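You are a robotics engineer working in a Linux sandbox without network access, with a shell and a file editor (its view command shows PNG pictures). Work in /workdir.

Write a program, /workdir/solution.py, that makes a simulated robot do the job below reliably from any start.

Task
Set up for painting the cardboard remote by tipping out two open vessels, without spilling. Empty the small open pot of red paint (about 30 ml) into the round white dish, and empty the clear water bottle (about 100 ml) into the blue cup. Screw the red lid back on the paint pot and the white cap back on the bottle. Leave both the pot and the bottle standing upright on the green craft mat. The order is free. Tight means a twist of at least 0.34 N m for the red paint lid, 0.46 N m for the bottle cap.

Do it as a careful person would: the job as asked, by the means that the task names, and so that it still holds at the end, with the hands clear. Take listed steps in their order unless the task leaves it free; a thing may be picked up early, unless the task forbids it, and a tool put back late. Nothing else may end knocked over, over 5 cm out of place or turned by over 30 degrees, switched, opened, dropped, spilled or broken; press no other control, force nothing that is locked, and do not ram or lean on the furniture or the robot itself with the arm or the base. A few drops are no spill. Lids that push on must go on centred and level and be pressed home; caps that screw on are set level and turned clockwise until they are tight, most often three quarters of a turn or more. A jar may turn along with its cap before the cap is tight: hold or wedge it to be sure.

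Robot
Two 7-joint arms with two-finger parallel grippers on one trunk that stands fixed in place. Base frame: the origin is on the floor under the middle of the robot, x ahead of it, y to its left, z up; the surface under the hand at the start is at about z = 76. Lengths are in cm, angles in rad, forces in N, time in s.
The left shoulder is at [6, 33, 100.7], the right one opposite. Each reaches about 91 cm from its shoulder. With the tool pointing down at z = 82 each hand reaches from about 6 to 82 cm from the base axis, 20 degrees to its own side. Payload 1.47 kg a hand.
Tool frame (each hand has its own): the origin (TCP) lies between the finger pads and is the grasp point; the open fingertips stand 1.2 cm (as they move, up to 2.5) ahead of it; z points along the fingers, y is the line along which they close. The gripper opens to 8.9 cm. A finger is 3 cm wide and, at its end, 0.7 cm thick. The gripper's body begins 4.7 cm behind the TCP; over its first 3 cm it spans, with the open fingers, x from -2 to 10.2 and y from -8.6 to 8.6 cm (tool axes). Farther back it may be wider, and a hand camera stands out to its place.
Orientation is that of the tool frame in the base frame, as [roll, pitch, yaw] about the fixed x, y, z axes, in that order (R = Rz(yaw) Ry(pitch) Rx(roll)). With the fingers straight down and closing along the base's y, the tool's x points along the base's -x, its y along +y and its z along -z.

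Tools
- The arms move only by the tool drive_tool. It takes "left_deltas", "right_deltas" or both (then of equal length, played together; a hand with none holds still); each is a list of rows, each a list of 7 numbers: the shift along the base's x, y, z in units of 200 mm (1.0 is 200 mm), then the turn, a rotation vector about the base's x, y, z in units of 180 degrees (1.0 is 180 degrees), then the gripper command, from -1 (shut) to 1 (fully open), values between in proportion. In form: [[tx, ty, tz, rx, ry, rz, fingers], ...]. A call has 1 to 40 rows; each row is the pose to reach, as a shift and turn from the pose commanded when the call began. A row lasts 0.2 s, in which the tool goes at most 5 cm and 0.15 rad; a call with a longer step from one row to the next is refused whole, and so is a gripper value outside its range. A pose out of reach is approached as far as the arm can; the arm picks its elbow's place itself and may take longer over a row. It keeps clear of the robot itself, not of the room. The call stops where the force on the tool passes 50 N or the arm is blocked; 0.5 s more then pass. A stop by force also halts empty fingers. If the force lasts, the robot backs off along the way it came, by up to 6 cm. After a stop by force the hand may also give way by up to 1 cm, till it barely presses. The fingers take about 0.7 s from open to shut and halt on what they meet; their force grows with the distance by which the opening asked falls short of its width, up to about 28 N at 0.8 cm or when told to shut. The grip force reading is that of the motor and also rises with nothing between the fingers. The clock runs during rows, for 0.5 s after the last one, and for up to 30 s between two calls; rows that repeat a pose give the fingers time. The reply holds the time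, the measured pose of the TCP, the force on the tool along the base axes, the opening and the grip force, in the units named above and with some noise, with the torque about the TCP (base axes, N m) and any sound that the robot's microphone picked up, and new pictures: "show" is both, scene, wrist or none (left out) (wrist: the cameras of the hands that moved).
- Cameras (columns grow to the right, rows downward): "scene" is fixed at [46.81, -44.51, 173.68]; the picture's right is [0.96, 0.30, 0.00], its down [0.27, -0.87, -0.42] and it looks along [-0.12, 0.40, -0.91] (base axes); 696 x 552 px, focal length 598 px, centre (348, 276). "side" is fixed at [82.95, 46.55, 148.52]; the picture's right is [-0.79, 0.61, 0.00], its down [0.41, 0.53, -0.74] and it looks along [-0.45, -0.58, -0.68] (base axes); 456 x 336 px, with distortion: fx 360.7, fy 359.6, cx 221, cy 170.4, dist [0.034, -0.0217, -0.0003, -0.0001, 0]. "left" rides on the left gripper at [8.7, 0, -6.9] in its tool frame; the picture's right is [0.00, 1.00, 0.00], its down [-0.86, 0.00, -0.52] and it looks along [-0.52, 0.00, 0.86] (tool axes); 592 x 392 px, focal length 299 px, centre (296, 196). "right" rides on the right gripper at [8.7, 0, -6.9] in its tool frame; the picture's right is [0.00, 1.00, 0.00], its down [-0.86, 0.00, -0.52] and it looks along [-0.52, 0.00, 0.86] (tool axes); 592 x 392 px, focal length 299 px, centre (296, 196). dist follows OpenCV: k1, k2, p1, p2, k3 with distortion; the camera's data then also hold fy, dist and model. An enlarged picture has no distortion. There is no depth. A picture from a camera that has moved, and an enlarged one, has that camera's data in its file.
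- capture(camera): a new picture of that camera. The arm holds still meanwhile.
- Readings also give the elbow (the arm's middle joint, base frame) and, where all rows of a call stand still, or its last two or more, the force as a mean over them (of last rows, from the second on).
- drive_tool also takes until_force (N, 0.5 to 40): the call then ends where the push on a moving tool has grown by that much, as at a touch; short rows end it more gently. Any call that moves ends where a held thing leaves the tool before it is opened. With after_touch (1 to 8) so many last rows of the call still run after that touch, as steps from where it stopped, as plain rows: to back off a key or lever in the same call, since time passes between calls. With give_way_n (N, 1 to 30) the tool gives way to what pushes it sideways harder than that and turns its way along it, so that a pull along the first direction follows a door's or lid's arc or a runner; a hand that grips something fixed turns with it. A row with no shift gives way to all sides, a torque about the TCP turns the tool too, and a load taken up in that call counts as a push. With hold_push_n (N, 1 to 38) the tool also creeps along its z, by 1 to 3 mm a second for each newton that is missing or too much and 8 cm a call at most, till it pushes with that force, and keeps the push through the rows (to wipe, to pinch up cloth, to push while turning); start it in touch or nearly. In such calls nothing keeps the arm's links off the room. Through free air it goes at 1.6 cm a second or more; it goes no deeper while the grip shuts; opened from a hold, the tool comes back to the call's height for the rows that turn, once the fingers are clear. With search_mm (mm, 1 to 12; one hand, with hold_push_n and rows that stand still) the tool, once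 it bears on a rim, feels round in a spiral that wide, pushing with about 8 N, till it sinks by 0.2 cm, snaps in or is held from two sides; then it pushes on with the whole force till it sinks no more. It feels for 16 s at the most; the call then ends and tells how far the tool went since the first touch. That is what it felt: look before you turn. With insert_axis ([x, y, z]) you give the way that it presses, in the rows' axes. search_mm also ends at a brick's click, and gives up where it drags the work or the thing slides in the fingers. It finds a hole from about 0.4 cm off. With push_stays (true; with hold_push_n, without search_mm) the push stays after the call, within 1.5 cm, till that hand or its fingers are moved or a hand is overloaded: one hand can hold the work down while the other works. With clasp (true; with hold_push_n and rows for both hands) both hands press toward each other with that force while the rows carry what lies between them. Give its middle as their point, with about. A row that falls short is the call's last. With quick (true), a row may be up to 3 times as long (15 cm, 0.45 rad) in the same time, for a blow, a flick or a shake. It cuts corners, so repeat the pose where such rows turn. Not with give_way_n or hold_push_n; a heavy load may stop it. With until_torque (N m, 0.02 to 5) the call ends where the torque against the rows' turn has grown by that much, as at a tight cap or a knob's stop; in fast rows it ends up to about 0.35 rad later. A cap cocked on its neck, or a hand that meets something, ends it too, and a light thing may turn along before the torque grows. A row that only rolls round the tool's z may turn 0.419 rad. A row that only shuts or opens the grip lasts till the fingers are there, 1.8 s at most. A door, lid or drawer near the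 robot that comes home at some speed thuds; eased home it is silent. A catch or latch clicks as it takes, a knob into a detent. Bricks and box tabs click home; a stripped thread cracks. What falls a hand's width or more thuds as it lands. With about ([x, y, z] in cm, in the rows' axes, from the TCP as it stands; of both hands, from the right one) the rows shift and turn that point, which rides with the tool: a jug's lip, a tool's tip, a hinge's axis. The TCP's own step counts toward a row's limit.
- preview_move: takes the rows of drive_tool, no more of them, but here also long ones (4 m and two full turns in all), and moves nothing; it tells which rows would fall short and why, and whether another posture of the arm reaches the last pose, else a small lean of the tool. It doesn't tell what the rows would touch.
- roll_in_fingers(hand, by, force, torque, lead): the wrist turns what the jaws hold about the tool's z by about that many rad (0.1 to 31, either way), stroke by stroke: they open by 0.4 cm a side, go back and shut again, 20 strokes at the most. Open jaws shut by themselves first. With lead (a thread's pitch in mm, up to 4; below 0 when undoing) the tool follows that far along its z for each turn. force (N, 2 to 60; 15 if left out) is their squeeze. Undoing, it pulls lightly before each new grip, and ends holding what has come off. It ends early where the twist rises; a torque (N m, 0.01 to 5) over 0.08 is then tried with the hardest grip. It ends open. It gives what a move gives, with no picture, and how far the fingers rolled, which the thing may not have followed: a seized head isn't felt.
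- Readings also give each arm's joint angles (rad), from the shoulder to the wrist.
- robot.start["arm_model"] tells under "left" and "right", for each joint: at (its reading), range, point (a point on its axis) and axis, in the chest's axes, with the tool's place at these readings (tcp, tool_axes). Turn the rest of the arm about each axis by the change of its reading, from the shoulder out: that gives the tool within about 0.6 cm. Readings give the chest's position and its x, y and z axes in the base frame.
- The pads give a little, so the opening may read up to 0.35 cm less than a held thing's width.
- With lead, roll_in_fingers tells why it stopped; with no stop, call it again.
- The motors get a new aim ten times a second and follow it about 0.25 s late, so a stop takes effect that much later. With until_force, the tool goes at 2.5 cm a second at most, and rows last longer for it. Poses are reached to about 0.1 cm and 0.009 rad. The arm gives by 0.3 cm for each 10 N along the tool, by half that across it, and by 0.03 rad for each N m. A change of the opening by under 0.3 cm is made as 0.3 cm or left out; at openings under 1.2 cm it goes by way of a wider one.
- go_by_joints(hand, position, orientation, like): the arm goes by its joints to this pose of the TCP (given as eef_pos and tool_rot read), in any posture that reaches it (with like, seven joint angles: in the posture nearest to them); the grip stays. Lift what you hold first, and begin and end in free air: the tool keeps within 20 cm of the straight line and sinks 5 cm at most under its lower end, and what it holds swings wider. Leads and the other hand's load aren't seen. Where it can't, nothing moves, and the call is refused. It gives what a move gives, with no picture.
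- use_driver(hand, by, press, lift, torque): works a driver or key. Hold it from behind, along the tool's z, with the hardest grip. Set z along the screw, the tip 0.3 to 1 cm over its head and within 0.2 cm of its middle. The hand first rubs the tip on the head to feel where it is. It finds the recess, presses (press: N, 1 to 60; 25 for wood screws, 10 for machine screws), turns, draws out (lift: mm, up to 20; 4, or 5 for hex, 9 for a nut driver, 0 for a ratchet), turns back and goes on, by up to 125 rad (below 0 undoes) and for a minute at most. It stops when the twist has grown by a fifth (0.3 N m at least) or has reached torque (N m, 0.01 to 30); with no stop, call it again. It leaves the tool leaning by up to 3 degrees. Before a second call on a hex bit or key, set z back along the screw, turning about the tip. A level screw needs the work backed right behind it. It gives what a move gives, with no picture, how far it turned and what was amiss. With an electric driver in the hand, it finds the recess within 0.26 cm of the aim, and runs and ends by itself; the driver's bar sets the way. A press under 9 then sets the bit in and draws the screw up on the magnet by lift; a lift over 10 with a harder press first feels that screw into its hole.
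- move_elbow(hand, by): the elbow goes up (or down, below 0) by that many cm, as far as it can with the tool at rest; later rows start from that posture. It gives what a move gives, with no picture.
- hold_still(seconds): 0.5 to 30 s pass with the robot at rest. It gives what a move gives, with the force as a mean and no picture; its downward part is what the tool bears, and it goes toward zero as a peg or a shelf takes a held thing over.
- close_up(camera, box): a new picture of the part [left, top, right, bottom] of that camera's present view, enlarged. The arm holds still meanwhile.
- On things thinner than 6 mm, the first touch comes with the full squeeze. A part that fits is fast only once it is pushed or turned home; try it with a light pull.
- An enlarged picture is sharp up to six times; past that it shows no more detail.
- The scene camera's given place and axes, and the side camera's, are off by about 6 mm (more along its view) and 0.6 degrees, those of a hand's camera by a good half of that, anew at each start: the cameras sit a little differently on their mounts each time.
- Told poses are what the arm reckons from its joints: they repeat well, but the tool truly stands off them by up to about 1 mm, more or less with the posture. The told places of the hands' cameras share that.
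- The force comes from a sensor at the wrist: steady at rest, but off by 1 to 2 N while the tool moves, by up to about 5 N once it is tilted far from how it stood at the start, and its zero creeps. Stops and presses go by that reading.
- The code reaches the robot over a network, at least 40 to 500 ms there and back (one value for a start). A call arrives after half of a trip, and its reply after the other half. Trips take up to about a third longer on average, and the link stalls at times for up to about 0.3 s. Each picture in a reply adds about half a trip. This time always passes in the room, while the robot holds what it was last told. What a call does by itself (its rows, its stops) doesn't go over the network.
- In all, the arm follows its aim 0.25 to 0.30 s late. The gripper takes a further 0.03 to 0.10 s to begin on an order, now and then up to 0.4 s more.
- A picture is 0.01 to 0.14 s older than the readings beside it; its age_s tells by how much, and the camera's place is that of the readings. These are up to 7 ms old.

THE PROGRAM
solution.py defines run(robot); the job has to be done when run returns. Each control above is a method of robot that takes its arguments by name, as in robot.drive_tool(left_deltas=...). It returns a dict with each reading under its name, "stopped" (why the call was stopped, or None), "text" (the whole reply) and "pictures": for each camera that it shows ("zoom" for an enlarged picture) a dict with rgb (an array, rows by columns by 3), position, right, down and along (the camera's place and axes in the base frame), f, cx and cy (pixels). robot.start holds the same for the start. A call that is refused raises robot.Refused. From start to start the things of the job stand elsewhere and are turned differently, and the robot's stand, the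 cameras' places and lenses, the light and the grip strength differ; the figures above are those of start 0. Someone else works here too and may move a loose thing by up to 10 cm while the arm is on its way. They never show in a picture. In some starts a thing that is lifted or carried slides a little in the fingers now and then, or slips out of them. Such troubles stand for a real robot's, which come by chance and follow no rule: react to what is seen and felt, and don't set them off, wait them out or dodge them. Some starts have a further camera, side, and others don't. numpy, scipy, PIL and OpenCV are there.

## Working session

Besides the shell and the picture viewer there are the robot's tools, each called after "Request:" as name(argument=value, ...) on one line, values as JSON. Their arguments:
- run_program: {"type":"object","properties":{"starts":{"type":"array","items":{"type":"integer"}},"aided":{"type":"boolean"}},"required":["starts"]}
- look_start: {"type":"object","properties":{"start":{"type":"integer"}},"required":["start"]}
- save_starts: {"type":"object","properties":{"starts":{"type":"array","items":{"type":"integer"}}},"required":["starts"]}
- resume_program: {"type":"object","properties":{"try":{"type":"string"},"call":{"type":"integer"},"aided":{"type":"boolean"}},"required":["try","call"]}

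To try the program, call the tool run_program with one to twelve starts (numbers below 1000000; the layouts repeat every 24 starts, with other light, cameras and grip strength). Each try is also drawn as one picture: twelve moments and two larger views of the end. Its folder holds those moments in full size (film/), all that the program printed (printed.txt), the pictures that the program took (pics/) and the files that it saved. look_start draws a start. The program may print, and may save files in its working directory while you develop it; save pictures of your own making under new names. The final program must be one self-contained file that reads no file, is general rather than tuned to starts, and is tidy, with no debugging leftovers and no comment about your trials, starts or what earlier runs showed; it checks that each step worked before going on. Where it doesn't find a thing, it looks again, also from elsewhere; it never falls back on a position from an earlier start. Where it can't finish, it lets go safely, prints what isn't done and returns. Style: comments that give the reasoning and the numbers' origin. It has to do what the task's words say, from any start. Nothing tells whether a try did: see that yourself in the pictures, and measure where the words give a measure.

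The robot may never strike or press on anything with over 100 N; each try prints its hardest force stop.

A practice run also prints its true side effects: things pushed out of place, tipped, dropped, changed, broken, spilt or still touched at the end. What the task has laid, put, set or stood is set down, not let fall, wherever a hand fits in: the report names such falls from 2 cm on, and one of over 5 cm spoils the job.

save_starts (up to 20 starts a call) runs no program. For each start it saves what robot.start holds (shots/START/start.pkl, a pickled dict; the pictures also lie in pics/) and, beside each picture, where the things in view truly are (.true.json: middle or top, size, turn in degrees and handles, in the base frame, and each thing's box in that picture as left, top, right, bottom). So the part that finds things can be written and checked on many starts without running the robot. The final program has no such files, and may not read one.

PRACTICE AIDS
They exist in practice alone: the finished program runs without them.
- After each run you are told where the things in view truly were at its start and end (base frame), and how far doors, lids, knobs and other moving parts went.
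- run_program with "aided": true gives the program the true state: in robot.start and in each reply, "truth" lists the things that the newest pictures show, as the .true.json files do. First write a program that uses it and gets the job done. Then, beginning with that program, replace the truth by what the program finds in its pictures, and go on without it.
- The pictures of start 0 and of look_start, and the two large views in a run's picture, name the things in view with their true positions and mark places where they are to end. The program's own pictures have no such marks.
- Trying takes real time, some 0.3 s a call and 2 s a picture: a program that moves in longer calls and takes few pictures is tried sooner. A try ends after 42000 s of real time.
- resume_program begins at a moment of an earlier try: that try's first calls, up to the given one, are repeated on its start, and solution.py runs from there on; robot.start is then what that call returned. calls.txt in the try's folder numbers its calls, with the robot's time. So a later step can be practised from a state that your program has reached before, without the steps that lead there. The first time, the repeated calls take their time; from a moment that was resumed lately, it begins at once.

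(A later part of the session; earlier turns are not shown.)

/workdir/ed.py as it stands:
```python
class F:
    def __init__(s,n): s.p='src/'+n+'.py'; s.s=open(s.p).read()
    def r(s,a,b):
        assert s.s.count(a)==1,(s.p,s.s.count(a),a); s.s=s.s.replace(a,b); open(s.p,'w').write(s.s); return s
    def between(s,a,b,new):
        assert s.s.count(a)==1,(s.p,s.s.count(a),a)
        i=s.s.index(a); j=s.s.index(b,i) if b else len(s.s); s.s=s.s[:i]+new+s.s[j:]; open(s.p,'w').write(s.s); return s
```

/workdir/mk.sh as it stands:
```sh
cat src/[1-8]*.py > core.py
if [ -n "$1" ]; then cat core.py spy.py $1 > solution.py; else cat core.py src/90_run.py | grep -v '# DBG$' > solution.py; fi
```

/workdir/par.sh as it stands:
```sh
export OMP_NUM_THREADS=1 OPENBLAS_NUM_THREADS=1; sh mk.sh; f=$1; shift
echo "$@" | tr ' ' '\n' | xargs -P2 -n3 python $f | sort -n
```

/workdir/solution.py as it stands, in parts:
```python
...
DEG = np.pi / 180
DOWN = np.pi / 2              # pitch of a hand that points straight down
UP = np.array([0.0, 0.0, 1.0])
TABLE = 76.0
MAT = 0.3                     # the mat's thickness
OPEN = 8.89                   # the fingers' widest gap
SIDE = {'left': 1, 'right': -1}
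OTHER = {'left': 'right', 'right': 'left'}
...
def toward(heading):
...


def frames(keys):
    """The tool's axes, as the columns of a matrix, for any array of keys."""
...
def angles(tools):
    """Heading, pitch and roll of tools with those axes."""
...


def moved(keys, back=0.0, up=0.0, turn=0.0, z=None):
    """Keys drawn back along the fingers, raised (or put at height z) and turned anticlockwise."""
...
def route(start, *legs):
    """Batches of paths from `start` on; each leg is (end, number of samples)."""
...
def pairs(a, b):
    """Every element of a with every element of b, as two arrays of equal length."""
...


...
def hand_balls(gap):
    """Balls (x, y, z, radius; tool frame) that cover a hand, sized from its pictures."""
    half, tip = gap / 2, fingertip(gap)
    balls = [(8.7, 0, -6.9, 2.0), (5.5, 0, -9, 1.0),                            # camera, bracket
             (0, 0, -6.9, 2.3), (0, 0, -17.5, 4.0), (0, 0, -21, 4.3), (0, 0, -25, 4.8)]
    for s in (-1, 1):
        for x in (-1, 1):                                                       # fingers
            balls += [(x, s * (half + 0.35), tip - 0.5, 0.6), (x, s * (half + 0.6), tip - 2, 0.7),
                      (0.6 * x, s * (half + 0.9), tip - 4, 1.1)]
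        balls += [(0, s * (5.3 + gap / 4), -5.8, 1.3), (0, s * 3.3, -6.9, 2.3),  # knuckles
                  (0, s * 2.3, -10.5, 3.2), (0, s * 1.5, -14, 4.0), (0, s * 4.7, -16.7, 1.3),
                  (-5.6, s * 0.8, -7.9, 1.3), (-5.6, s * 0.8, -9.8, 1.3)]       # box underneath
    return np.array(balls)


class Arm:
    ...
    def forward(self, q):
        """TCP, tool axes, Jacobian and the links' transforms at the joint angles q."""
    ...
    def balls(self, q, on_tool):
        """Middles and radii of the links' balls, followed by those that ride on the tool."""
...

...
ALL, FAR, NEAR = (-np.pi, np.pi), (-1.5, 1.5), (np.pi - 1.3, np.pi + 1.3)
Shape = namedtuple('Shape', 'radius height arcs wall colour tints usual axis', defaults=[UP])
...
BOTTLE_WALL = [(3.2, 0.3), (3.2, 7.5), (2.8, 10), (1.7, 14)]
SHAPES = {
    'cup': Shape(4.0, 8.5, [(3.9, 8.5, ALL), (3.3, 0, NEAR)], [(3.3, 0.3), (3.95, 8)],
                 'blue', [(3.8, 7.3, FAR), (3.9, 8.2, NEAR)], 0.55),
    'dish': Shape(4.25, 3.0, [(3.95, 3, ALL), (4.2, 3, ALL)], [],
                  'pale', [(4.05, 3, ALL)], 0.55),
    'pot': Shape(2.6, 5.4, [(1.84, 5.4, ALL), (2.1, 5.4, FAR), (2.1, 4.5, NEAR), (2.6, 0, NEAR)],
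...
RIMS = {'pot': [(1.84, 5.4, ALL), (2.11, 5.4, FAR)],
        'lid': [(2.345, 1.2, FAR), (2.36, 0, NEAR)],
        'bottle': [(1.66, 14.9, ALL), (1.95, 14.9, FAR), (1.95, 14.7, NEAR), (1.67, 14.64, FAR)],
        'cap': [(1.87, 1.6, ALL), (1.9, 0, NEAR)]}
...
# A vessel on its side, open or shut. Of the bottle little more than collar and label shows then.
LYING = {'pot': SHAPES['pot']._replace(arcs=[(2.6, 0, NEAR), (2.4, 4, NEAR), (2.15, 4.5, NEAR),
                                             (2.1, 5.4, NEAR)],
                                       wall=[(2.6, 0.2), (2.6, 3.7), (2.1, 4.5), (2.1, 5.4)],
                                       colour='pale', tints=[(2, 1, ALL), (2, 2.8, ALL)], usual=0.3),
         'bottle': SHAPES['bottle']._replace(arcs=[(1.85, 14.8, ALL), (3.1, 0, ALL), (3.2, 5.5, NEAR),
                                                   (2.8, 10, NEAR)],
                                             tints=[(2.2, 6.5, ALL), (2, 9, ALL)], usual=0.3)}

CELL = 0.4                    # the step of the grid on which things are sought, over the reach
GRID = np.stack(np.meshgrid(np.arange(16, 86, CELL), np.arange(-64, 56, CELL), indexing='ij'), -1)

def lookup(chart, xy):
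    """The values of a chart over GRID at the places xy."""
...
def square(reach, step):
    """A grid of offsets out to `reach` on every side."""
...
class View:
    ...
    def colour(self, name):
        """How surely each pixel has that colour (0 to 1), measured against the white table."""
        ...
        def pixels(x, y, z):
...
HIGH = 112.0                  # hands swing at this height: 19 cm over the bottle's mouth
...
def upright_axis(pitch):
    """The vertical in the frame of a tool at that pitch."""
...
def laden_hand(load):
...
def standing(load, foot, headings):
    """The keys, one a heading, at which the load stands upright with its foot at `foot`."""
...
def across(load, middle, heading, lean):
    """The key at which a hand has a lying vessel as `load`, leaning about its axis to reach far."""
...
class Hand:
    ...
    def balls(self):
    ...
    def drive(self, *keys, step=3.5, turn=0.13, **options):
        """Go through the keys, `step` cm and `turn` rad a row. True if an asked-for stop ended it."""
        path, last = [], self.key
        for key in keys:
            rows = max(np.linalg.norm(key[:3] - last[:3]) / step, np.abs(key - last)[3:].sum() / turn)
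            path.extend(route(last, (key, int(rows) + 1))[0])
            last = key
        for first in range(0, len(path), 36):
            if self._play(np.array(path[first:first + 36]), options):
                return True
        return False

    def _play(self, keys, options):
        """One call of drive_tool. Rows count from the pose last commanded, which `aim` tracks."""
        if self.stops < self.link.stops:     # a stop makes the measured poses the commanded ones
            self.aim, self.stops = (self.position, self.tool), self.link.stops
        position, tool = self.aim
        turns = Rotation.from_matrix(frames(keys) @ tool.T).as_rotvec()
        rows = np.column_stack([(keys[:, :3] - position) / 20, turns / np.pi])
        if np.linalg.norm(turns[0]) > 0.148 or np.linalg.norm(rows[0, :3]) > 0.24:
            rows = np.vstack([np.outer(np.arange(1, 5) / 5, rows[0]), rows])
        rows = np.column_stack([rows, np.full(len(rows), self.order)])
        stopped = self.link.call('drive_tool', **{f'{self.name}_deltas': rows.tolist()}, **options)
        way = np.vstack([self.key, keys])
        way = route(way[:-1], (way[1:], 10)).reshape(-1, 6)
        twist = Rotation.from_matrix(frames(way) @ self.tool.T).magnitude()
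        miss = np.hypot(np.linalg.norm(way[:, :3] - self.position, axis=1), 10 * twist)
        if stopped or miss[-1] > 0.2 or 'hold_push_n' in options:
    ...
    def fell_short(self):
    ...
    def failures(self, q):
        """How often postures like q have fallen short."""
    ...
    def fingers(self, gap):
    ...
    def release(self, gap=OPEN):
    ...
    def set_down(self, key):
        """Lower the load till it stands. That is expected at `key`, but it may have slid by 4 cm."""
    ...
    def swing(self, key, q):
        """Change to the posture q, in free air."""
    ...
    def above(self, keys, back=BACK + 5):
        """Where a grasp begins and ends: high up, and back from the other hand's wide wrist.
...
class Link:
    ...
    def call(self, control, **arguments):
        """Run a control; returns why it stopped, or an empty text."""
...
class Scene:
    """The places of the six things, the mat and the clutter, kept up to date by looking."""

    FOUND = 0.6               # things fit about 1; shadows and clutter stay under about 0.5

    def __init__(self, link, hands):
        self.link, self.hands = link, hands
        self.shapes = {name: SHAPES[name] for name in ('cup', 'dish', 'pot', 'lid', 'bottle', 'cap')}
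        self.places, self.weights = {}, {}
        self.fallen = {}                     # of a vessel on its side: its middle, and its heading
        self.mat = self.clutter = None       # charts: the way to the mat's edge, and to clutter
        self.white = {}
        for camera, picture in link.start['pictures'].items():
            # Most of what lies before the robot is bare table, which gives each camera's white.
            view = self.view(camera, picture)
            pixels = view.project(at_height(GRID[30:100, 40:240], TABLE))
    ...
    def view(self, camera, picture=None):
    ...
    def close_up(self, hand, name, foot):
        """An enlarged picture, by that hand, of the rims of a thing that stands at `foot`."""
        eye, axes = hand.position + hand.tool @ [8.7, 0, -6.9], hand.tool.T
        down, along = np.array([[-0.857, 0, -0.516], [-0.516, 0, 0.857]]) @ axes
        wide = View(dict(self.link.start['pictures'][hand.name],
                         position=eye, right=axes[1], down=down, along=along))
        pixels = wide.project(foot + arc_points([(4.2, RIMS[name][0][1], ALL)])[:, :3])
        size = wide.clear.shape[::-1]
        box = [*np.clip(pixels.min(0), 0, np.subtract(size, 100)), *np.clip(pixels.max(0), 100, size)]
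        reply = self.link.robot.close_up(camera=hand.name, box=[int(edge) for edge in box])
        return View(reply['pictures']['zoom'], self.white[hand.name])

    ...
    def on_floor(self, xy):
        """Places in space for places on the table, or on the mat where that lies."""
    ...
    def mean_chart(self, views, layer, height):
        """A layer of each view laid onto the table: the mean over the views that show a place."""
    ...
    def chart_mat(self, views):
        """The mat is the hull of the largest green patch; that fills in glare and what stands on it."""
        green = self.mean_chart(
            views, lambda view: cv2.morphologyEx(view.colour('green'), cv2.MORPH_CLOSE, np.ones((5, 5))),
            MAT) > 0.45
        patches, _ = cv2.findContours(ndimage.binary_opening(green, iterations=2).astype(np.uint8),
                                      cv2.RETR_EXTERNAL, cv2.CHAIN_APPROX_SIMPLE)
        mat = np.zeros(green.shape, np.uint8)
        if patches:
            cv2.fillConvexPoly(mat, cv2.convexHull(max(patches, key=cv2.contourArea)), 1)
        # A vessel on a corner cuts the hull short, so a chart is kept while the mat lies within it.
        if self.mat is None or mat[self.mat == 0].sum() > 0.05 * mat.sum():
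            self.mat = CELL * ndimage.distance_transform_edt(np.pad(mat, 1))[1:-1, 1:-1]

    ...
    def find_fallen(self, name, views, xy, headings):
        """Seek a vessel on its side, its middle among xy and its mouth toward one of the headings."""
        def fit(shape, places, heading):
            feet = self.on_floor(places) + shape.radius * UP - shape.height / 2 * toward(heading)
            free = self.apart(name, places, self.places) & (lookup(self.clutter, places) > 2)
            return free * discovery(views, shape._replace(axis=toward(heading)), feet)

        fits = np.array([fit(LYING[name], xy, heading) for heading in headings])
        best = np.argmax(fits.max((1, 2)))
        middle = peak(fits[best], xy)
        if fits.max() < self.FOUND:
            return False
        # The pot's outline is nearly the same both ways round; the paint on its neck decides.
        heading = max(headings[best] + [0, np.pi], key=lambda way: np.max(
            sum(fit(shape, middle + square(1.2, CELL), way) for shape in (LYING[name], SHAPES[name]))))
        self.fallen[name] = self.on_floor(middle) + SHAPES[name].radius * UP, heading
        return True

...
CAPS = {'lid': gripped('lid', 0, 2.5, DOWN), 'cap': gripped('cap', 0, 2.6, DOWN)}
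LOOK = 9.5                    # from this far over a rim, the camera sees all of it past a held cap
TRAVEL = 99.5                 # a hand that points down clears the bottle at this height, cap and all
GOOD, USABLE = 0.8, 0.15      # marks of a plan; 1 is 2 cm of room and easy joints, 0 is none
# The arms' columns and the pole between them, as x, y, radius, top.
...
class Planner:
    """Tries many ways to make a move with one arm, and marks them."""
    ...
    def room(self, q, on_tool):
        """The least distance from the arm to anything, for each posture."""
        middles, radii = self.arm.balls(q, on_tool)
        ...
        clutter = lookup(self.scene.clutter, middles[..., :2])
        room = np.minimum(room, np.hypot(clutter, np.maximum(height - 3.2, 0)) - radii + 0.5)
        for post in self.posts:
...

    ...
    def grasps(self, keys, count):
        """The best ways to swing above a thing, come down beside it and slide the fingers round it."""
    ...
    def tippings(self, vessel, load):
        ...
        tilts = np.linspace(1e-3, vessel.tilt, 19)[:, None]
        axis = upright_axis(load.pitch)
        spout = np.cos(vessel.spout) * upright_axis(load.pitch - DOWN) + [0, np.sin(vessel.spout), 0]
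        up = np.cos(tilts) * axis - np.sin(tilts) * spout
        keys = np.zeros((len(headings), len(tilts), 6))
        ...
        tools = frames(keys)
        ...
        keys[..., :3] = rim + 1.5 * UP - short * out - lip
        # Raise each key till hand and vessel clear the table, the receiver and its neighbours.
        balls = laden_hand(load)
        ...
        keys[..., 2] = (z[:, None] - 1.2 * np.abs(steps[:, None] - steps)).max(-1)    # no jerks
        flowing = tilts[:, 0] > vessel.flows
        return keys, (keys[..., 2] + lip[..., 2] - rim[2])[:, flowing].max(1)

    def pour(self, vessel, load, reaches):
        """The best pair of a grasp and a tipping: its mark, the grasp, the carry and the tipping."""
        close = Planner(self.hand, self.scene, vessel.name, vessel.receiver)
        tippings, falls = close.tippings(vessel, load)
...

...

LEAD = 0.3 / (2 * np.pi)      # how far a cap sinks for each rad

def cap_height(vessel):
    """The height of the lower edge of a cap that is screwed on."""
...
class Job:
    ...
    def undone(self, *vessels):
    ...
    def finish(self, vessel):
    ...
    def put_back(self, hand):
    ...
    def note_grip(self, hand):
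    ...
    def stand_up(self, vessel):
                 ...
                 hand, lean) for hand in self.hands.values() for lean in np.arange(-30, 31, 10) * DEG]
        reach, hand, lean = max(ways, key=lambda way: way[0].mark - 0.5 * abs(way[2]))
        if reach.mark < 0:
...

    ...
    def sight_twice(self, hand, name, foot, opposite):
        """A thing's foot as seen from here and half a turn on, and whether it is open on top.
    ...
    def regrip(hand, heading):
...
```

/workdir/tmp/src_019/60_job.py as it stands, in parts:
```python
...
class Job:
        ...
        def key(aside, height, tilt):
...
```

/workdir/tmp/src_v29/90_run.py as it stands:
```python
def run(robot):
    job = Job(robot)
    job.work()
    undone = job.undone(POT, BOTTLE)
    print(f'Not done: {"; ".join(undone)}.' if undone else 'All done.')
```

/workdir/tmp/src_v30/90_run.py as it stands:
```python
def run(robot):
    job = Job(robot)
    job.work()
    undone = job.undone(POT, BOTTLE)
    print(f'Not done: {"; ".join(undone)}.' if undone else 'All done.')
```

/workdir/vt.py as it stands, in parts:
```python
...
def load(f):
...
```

```bash
cd /workdir && python - <<'EOF'
from ed import F
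F('30_rig').between("    def swing(self, key, q):","    def above(self",'''    def swing(self, key, q):
        """Change to the posture q, in free air.

        The robot refuses a swing that sags by more than 5 cm; that one is made in three parts.
        """
        self.posture, vias = q, route(self.q, (q, 3))[0, :-1]
        if self._go_by_joints(key, q):
            return
        for via, position, tool in zip(vias, *self.arm.forward(vias)[:2]):
            self._go_by_joints(np.array([*position, *angles(tool)]), via)
        if not self._go_by_joints(key, q):
            raise self.fell_short()

    def _go_by_joints(self, key, q):
        orientation = Rotation.from_matrix(frames(key)).as_euler('xyz')
        try:
            self.link.call('go_by_joints', hand=self.name, position=key[:3].tolist(),
                           orientation=orientation.tolist(), like=q.tolist())
        except self.link.robot.Refused:
            return False
        arrived = np.linalg.norm(self.position - key[:3]) < 1
        self.key = np.array([*self.position, *(key[3:] if arrived else angles(self.tool))])
        self.aim = self.position, self.tool
        return arrived

''')
EOF
sh mk.sh; awk 'length>100 {print FILENAME":"FNR": "length}' solution.py | wc -l; for f in src/*.py; do awk 'length>100 && !/# DBG$/ {print FILENAME":"FNR": "$0}' $f; done
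```

```text
41
src/20_vision.py:43:                                        colour='pale', tints=[(2, 1, ALL), (2, 2.8, ALL)], usual=0.3),
src/20_vision.py:44:          'bottle': SHAPES['bottle']._replace(arcs=[(1.85, 14.8, ALL), (3.1, 0, ALL), (3.2, 5.5, NEAR),
src/20_vision.py:193:                 crossing = outward + np.sqrt(np.maximum((radius * tries[:, 2]) ** 2 - aside ** 2, 0))
src/20_vision.py:199:         """Whether a cap is upturned: its far wall is then 0.5 darker than rim or floor, else 0.05."""
src/30_rig.py:7: BACK = 10.0                   # a side grasp begins this far back, with the fingers clear of the thing
src/30_rig.py:64:         # An idle hand keeps to its own side and looks across the table, to see what the other hides.
src/30_rig.py:82:         """Go through the keys, `step` cm and `turn` rad a row. True if an asked-for stop ended it."""
src/30_rig.py:85:             rows = max(np.linalg.norm(key[:3] - last[:3]) / step, np.abs(key - last)[3:].sum() / turn)
src/30_rig.py:159:         """Lower the load till it stands. That is expected at `key`, but it may have slid by 4 cm."""
src/40_scene.py:11:         self.shapes = {name: SHAPES[name] for name in ('cup', 'dish', 'pot', 'lid', 'bottle', 'cap')}
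src/40_scene.py:48:         box = [*np.clip(pixels.min(0), 0, np.subtract(size, 100)), *np.clip(pixels.max(0), 100, size)]
src/40_scene.py:100:         for stations in ([(36, 10, 0), (53, 14, 0)], [(34, 26, -1.2), (50, 44, -1.2), (44, 0, 1.2)]):
src/40_scene.py:127:         """The mat is the hull of the largest green patch; that fills in glare and what stands on it."""
src/40_scene.py:129:             views, lambda view: cv2.morphologyEx(view.colour('green'), cv2.MORPH_CLOSE, np.ones((5, 5))),
src/40_scene.py:166:         """Seek a vessel on its side, its middle among xy and its mouth toward one of the headings."""
src/40_scene.py:180:             sum(fit(shape, middle + square(1.2, CELL), way) for shape in (LYING[name], SHAPES[name]))))
src/50_plan.py:13: Vessel = namedtuple('Vessel', 'name cap receiver side grip hold lifts mouth spout flows tilt short twist')
src/50_plan.py:24: TRAVEL = 99.5                 # a hand that points down clears the bottle at this height, cap and all
src/50_plan.py:59:         rooms += [np.linalg.norm(outer - middles[:, [i]], axis=2) - size - radii[i] - 1 for i in (0, 1)]
src/50_plan.py:84:         """The best ways to swing above a thing, come down beside it and slide the fingers round it."""
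src/50_plan.py:122:         """The mark, number and path of the best of many carries; `hopes` mark what goes with each."""
src/50_plan.py:133:         """The mark and the path to stand the hand's load at `foot`, so that the hand gets out again."""
src/50_plan.py:143:         """Paths that tip the vessel about its lip over the receiver, and how far the liquid falls."""
src/50_plan.py:144:         headings, sides = pairs(-SIDE[self.hand.name] * np.arange(-20, 175, 15) * DEG, np.array([-1, 1]))
src/50_plan.py:147:         spout = np.cos(vessel.spout) * upright_axis(load.pitch - DOWN) + [0, np.sin(vessel.spout), 0]
src/50_plan.py:170:         for beside, top, margin in tops + [(lookup(self.scene.clutter, middles[..., :2]), TABLE + 3.2, 1.7)]:
src/50_plan.py:180:         """The best pair of a grasp and a tipping: its mark, the grasp, the carry and the tipping."""
src/50_plan.py:232:     low = standing(CAPS[vessel.cap], scene.on_floor(spots) + (SHAPES[vessel.name].height - 1.3) * UP,
src/60_job.py:19:         self.bias = None                     # how far off its true place a hand's camera sees the load
src/60_job.py:81:             hand.set_down(moved(hand.key, z=scene.foot(vessel.name)[2] + cap_height(vessel) + load.foot[2]))
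src/60_job.py:131:         ways = [(Planner(hand, scene, name).grasps([across(vessel.grip, middle, heading, lean)], 1)[0],
src/60_job.py:132:                  hand, lean) for hand in self.hands.values() for lean in np.arange(-30, 31, 10) * DEG]
src/60_job.py:161:         offered, taken = (moved([42, 0, HIGH, *facing[hand.name]], back=back) for hand in (giver, taker))
src/60_job.py:205:             hand.drive(moved(standing(vessel.grip, self.scene.foot(vessel.name), heading), back=back),
src/60_job.py:215:                 raise Trouble(f'there is no way to tip the {vessel.name} over the {vessel.receiver}')
src/60_job.py:235:         """100 ml of water weigh 1 N. The paint is too light to feel, but the camera sees into the pot."""
src/60_job.py:248:         """Grip a thing, or what sits on it at that height, centred to a few tenths of a millimetre."""
src/60_job.py:259:             foot, upturned = self.sight_twice(hand, load.name, scene.foot(name) + height * UP, second)
src/60_job.py:300:             look = moved(standing(hand.load, foot, hand.key[3]), z=foot[2] + RIMS[vessel.name][0][1] + LOOK)
src/60_job.py:331:             key = on_rim + 0.04 * np.sqrt(n) * np.array([np.cos(2.4 * n), np.sin(2.4 * n), 0, 0, 0, 0])
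src/60_job.py:345:         """Turn a seated cap as far as the wrist goes. One that has not sunk by then is turned off."""
```

```bash
cd /workdir && cat > tmp/e31.py <<'EOF'
from ed import F
v=F('20_vision')
v.between("LYING = {'pot'","CELL = 0.4",'''LYING = {
    'pot': Shape(2.6, 5.4, [(2.6, 0, NEAR), (2.4, 4, NEAR), (2.15, 4.5, NEAR), (2.1, 5.4, NEAR)],
                 [(2.6, 0.2), (2.6, 3.7), (2.1, 4.5), (2.1, 5.4)],
                 'pale', [(2, 1, ALL), (2, 2.8, ALL)], 0.3),
    'bottle': Shape(3.2, 16.8,
                    [(1.85, 14.8, ALL), (3.1, 0, ALL), (3.2, 5.5, NEAR), (2.8, 10, NEAR)],
                    BOTTLE_WALL, 'pale', [(2.2, 6.5, ALL), (2, 9, ALL)], 0.3),
}

''')
v.r("""                crossing = outward + np.sqrt(np.maximum((radius * tries[:, 2]) ** 2 - aside ** 2, 0))
                fit = fit + np.interp(crossing, along, strength) / len(rows)
""","""                chord = np.sqrt(np.maximum((radius * tries[:, 2]) ** 2 - aside ** 2, 0))
                fit = fit + np.interp(outward + chord, along, strength) / len(rows)
""")
v.r('''"""Whether a cap is upturned: its far wall is then 0.5 darker than rim or floor, else 0.05."""''',
    '''"""Whether a cap is upturned: its inner wall then shows, 40 % darker than rim and floor."""''')
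r=F('30_rig')
r.r("# a side grasp begins this far back, with the fingers clear of the thing","# a grasp begins this far back, with the fingers clear of the thing")
r.r("# An idle hand keeps to its own side and looks across the table, to see what the other hides.","# An idle hand keeps to its own side and looks across, to see what the other hides.")
r.r('''"""Go through the keys, `step` cm and `turn` rad a row. True if an asked-for stop ended it."""''','''"""Go through the keys, `step` cm and `turn` rad a row. True at a stop asked for."""''')
r.r("""            rows = max(np.linalg.norm(key[:3] - last[:3]) / step, np.abs(key - last)[3:].sum() / turn)
""","""            change = np.abs(key - last)
            rows = max(np.linalg.norm(change[:3]) / step, change[3:].sum() / turn)
""")
r.r('''"""Lower the load till it stands. That is expected at `key`, but it may have slid by 4 cm."""''','''"""Lower the load till it stands: at `key`, or a few cm from there if it has slid."""''')
r.r("""        for first in range(0, len(path), 36):
""","""        for first in range(0, len(path), 36):                # a call takes 40 rows; four are spare
""")
r.r("""        if np.linalg.norm(turns[0]) > 0.148""","""        # After a stop the first step may be over a row's 0.15 rad or 5 cm; it is then divided.
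        if np.linalg.norm(turns[0]) > 0.148""")
s=F('40_scene')
s.r("""        self.shapes = {name: SHAPES[name] for name in ('cup', 'dish', 'pot', 'lid', 'bottle', 'cap')}
""","""        self.shapes = {name: shape for name, shape in SHAPES.items() if 'shut' not in name}
""")
s.r("""        eye, axes = hand.position + hand.tool @ [8.7, 0, -6.9], hand.tool.T
        down, along = np.array([[-0.857, 0, -0.516], [-0.516, 0, 0.857]]) @ axes
""","""        eye, axes = hand.position + hand.tool @ CAMERA, hand.tool.T
        down, along = CAMERA_AXES @ axes
""")
s.r("""        size = wide.clear.shape[::-1]
        box = [*np.clip(pixels.min(0), 0, np.subtract(size, 100)), *np.clip(pixels.max(0), 100, size)]
""","""        size = np.array(wide.clear.shape[::-1])
        box = [*np.clip(pixels.min(0), 0, size - 100), *np.clip(pixels.max(0), 100, size)]
""")
s.r("""        for stations in ([(36, 10, 0), (53, 14, 0)], [(34, 26, -1.2), (50, 44, -1.2), (44, 0, 1.2)]):
""","""        for stations in self.STATIONS:
""")
s.r("""stay under about 0.5
""","""stay under about 0.5
    # Where the left hand looks from (x, y, heading), and the right one mirrored: near and far
    # over the reach, then crosswise and from the side.
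    STATIONS = [(36, 10, 0), (53, 14, 0)], [(34, 26, -1.2), (50, 44, -1.2), (44, 0, 1.2)]
""")
s.between('''        """The mat is the hull''',"        patches, _ =",'''        """The mat is the hull of the largest green patch, which fills in glare and things on it."""
        def without_grid_lines(view):
            return cv2.morphologyEx(view.colour('green'), cv2.MORPH_CLOSE, np.ones((5, 5)))

        green = self.mean_chart(views, without_grid_lines, MAT) > 0.45
''')
s.r('''its middle among xy and its mouth toward one of the headings."""''','''its middle among xy and its mouth toward a heading."""''')
s.r("""        heading = max(headings[best] + [0, np.pi], key=lambda way: np.max(
            sum(fit(shape, middle + square(1.2, CELL), way) for shape in (LYING[name], SHAPES[name]))))
""","""        near = middle + square(1.2, CELL)
        heading = max(headings[best] + [0, np.pi], key=lambda way: np.max(
            fit(LYING[name], near, way) + fit(SHAPES[name], near, way)))
""")
h=F('10_head')
h.r("""TABLE = 76.0
""","""TABLE = 76.0                  # the work surface's height
""")
h.r("""SIDE = {""","""CAMERA = np.array([8.7, 0, -6.9])                                 # a hand's camera: its mount,
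CAMERA_AXES = np.array([[-0.857, 0, -0.516], [-0.516, 0, 0.857]])  # its down and its view
SIDE = {""")
h.r("""    balls = [(8.7, 0, -6.9, 2.0), (5.5, 0, -9, 1.0),                            # camera, bracket""",
    """    balls = [(*CAMERA, 2.0), (5.5, 0, -9, 1.0),                                 # camera, bracket""")
p=F('50_plan')
p.r("""Vessel = namedtuple('Vessel', 'name cap receiver side grip hold lifts mouth spout flows tilt short twist')
""","""Vessel = namedtuple('Vessel',
                    'name cap receiver side grip hold lifts mouth spout flows tilt short twist')
""")
p.r("# a hand that points down clears the bottle at this height, cap and all","# a hand that points down clears the bottle at this height")
p.r("""        rooms += [np.linalg.norm(outer - middles[:, [i]], axis=2) - size - radii[i] - 1 for i in (0, 1)]
""","""        rooms += [np.linalg.norm(outer - middles[:, [i]], axis=2) - size - radii[i] - 1
                  for i in (0, 1)]                           # the arm's own shoulder
""")
p.r('''"""The best ways to swing above a thing, come down beside it and slide the fingers round it."""''','''"""The best ways to swing above a thing, come down by it and slide the fingers round it."""''')
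p.r('''"""The mark, number and path of the best of many carries; `hopes` mark what goes with each."""''','''"""The mark, number and path of the best carry; `hopes` mark what goes with each."""''')
p.r('''"""The mark and the path to stand the hand's load at `foot`, so that the hand gets out again."""''','''"""The mark and the path to stand the load at `foot`, so that the hand gets out again."""''')
p.r('''"""Paths that tip the vessel about its lip over the receiver, and how far the liquid falls."""
        headings, sides = pairs(-SIDE[self.hand.name] * np.arange(-20, 175, 15) * DEG, np.array([-1, 1]))
''','''"""Paths that tip the vessel about its lip over the receiver, and the liquid's fall."""
        headings = -SIDE[self.hand.name] * np.arange(-20, 175, 15) * DEG
        headings, sides = pairs(headings, np.array([-1, 1]))
''')
p.r("""        axis = upright_axis(load.pitch)
        spout = np.cos(vessel.spout) * upright_axis(load.pitch - DOWN) + [0, np.sin(vessel.spout), 0]
""","""        axis, ahead = upright_axis(load.pitch), upright_axis(load.pitch - DOWN)
        spout = np.cos(vessel.spout) * ahead + [0, np.sin(vessel.spout), 0]
""")
p.between("        # Raise each key till hand and vessel clear","        flowing = tilts",'''        # Once it is tipped, the vessel may come within 1 cm of the rim, so that the fall is short.
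        margin = np.interp(tilts, [0, 30 * DEG], [2.2, 1.0])
        z = self.clear_height(keys, laden_hand(load), (*rim[:2], shape.radius, rim[2], margin))
        steps = np.arange(len(tilts))
        keys[..., 2] = (z[:, None] - 1.2 * np.abs(steps[:, None] - steps)).max(-1)    # no jerks
''')
p.r('''    def pour(self, vessel, load, reaches):
        """The best pair of a grasp and a tipping: its mark, the grasp, the carry and the tipping."""
''','''    def clear_height(self, keys, balls, receiver):
        """How high each key has to be for the balls to clear table, receiver and neighbours."""
        middles = keys[..., None, :3] + balls[:, :3] @ frames(keys).swapaxes(-1, -2)
        radii = balls[:, 3]
        needed = TABLE + radii + np.where(radii >= 4, 4.6, 1.3)
        tops = [(np.hypot(middles[..., 0] - x, middles[..., 1] - y) - radius, top, margin)
                for x, y, radius, top, margin in [receiver] + [(*post, 2.2) for post in self.posts]]
        tops.append((lookup(self.scene.clutter, middles[..., :2]), TABLE + CLUTTER, 1.7))
        for beside, top, margin in tops:
            over = (radii + margin) ** 2 - np.maximum(beside, 0) ** 2
            needed = np.maximum(needed, (over > 0) * (top + np.sqrt(np.abs(over))))
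        return keys[..., 2] + np.maximum((needed - middles[..., 2]).max(-1), 0)

    def pour(self, vessel, load, reaches):
        """The best pair of a grasp and a tipping: its mark, grasp, carry and tipping."""
''')
p.r("np.maximum(height - 3.2, 0)","np.maximum(height - CLUTTER, 0)")
p.r("GOOD, USABLE =","CLUTTER = 3.2                 # the height allowed for the flat things that lie about\nGOOD, USABLE =")
p.r("""    low = standing(CAPS[vessel.cap], scene.on_floor(spots) + (SHAPES[vessel.name].height - 1.3) * UP,
                   np.zeros(len(spots)))
""","""    necks = scene.on_floor(spots) + (SHAPES[vessel.name].height - 1.3) * UP
    low = standing(CAPS[vessel.cap], necks, np.zeros(len(spots)))
""")
j=F('60_job')
j.r("# how far off its true place a hand's camera sees the load","# how far off a hand's camera sees the load")
j.r("""            hand.set_down(moved(hand.key, z=scene.foot(vessel.name)[2] + cap_height(vessel) + load.foot[2]))
""","""            cap_edge = scene.foot(vessel.name)[2] + cap_height(vessel)
            hand.set_down(moved(hand.key, z=cap_edge + load.foot[2]))
""")
j.between("        ways = [(Planner(hand, scene, name).grasps(","        reach, hand, lean = max",'''        keys = {lean: across(vessel.grip, middle, heading, lean)
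                for lean in np.arange(-30, 31, 10) * DEG}
        ways = [(Planner(hand, scene, name).grasps([key], 1)[0], hand, lean)
                for hand in self.hands.values() for lean, key in keys.items()]
''')
j.r("""        offered, taken = (moved([42, 0, HIGH, *facing[hand.name]], back=back) for hand in (giver, taker))
""","""        offered, taken = (moved([42, 0, HIGH, *facing[hand.name]], back=back)
                          for hand in (giver, taker))
""")
j.r("""            hand.drive(moved(standing(vessel.grip, self.scene.foot(vessel.name), heading), back=back),
                       step=step)
""","""            key = standing(vessel.grip, self.scene.foot(vessel.name), heading)
            hand.drive(moved(key, back=back), step=step)
""")
j.r("f'there is no way to tip the {vessel.name} over the {vessel.receiver}'","f'the {vessel.name} cannot be tipped over the {vessel.receiver}'")
j.r('''"""100 ml of water weigh 1 N. The paint is too light to feel, but the camera sees into the pot."""''','''"""100 ml of water weigh 1 N. The paint is too light to feel, but it shows in the pot."""''')
j.r('''"""Grip a thing, or what sits on it at that height, centred to a few tenths of a millimetre."""''','''"""Grip a thing, or what sits on it at that height, centred to about 0.3 mm."""''')
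j.r("""            foot, upturned = self.sight_twice(hand, load.name, scene.foot(name) + height * UP, second)
""","""            expected = scene.foot(name) + height * UP
            foot, upturned = self.sight_twice(hand, load.name, expected, second)
""")
j.r("""            look = moved(standing(hand.load, foot, hand.key[3]), z=foot[2] + RIMS[vessel.name][0][1] + LOOK)
""","""            look = moved(standing(hand.load, foot, hand.key[3]),
                         z=foot[2] + RIMS[vessel.name][0][1] + LOOK)
""")
j.r("""            key = on_rim + 0.04 * np.sqrt(n) * np.array([np.cos(2.4 * n), np.sin(2.4 * n), 0, 0, 0, 0])
""","""            key = on_rim.copy()
            key[:3] += 0.04 * np.sqrt(n) * toward(2.4 * n)       # the golden angle spreads evenly
""")
j.r('''"""Turn a seated cap as far as the wrist goes. One that has not sunk by then is turned off."""''','''"""Turn a seated cap as far as the wrist goes. One that has not sunk is turned back."""''')
j.r("# how far a cap sinks for each rad","# how far a cap sinks for each rad; the threads' pitch is 3 mm")
EOF
PYTHONPATH=. python tmp/e31.py && sh mk.sh && awk 'length>100 {print FNR": "$0}' solution.py; python -m pyflakes solution.py 2>&1 | head; sh par.sh fake.py $(seq 0 23) 2>&1 | cut -c1-160 | awk '{print $2}' | sort | uniq -c
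```

```text
python3.13: No module named pyflakes
     24 OK
```

```bash
cd /workdir && cat > tmp/e32.py <<'EOF'
from ed import F
j=F('60_job')
j.r("""                for vessel in sorted(waiting,""","""                # After two mishaps the other vessel has its turn; that may make room.
                for vessel in sorted(waiting,""")
j.r('''    def undone(self, *vessels):
''','''    def undone(self, *vessels):
        """What the task still asks for those vessels, in words."""
''')
j.r('''    def finish(self, vessel):
''','''    def finish(self, vessel):
        """Do whatever is left to do with a vessel."""
''')
j.r('''    def put_back(self, hand):
''','''    def put_back(self, hand):
        """Set a load down upright, if possible where it was taken."""
''')
j.r("""        if hand.failures(hand.posture) > 1:
""","""        if hand.failures(hand.posture) > 1:                      # the arm is stuck in this posture
""")
j.r('''    def note_grip(self, hand):
''','''    def note_grip(self, hand):
        """Note where the camera sees a load that still stands, to tell later slides from it."""
''')
j.r("""        if fit[best] < 0.1 + 1.3 * fit[np""","""        # The background changes on the way, so only a fit that is better by a third counts.
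        if fit[best] < 0.1 + 1.3 * fit[np""")
j.r('''    def pour(self, hand, vessel):
''','''    def pour(self, hand, vessel):
        """Carry the vessel beside its receiver, see that both are as planned, and tip it out."""
''')
j.r("""seconds=4)
""","""seconds=4)              # the last of it runs slowly
""")
j.r("""        scene, gap = self.scene, 2 * SHAPES[load.name].radius + 1.6
""","""        scene, gap = self.scene, 2 * SHAPES[load.name].radius + PLAY
""")
j.r("taker.fingers(2 * SHAPES[name].radius + 1.6)","taker.fingers(2 * SHAPES[name].radius + PLAY)")
F('30_rig').r("self.release(self.gap + 1.6)","self.release(self.gap + PLAY)").r("# Balls (height, radius) that cover","PLAY = 1.6                    # fingers pass a cap with 0.8 cm a side, the most a camera errs\n# Balls (height, radius) that cover")
F('50_plan').r("hand.gap + 1.6","hand.gap + PLAY")
j.r("""        if min(fits) < 0.35 or""","""        # True rims fit 0.5 or more, and two looks at them differ by twice the camera's error.
        if min(fits) < 0.35 or""")
j.r("""            if depth > 0.3:
""","""            if depth > 0.3:                  # a cap meets its thread 0.5 to 1 cm under the rim
""")
j.r("""        # Plain steps, read at rest: a stop by torque would overshoot and then turn the cap back.
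""","""        # Plain steps, read at rest: a stop by torque would overshoot and then turn the cap back.
        # The aim is 40 % over tight, well past the sensor's error; pads that slip before that have
        # to pass 10 % over it four times. The twist grows by about 2 N m a rad.
""")
j.r("""            if len(twists) > 70:
""","""            if len(twists) > 70:             # more than the whole thread
""")
j.r('''    def regrip(hand, heading):
''','''    def regrip(hand, heading):
        """Take the same thing anew at another heading."""
''')
p=F('50_plan')
p.r('''    """Tries many ways to make a move with one arm, and marks them."""
''','''    """Tries many ways to make a move with one arm, and marks them.

    The small costs that are taken off a mark only choose among ways that are about as safe:
    they favour short, low moves and little turning.
    """
''')
p.r("""        marks = 1 - error / 0.02
        reached""","""        marks = 1 - error / 0.02                             # 0.4 cm short counts as out of reach
        reached""")
s=F('40_scene')
s.r('''    def view(self, camera, picture=None):
''','''    def view(self, camera, picture=None):
        """A camera's view, with the arms and what they hold blanked out."""
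''')
EOF
PYTHONPATH=. python tmp/e32.py && sh par.sh fake.py 0 1 2 3 4 5 | cut -c1-20; sh mk.sh; awk 'length>100 {print FNR": "$0}' solution.py; grep -n "print\|DBG\|truth\|start [0-9]" solution.py; wc solution.py; cp -r src tmp/src_v32; md5sum solution.py
```

```text
0 OK pot l 0.91 h-59
1 OK pot l 0.70 h-10
2 OK pot l 0.94 h-90
3 OK pot l 0.95 h-59
4 OK pot l 0.96 h-70
5 OK pot l 0.94 h-11
1242:                print(f'Looking again: {trouble}.')
1445:            print(f'The {vessel.name} was tipped twice, but it is not certain that it is empty.')
1621:    print(f'Not done: {"; ".join(undone)}.' if undone else 'All done.')
 1621 10412 84605 solution.py
e34e27e15361494a43520af8835301d2  solution.py
```

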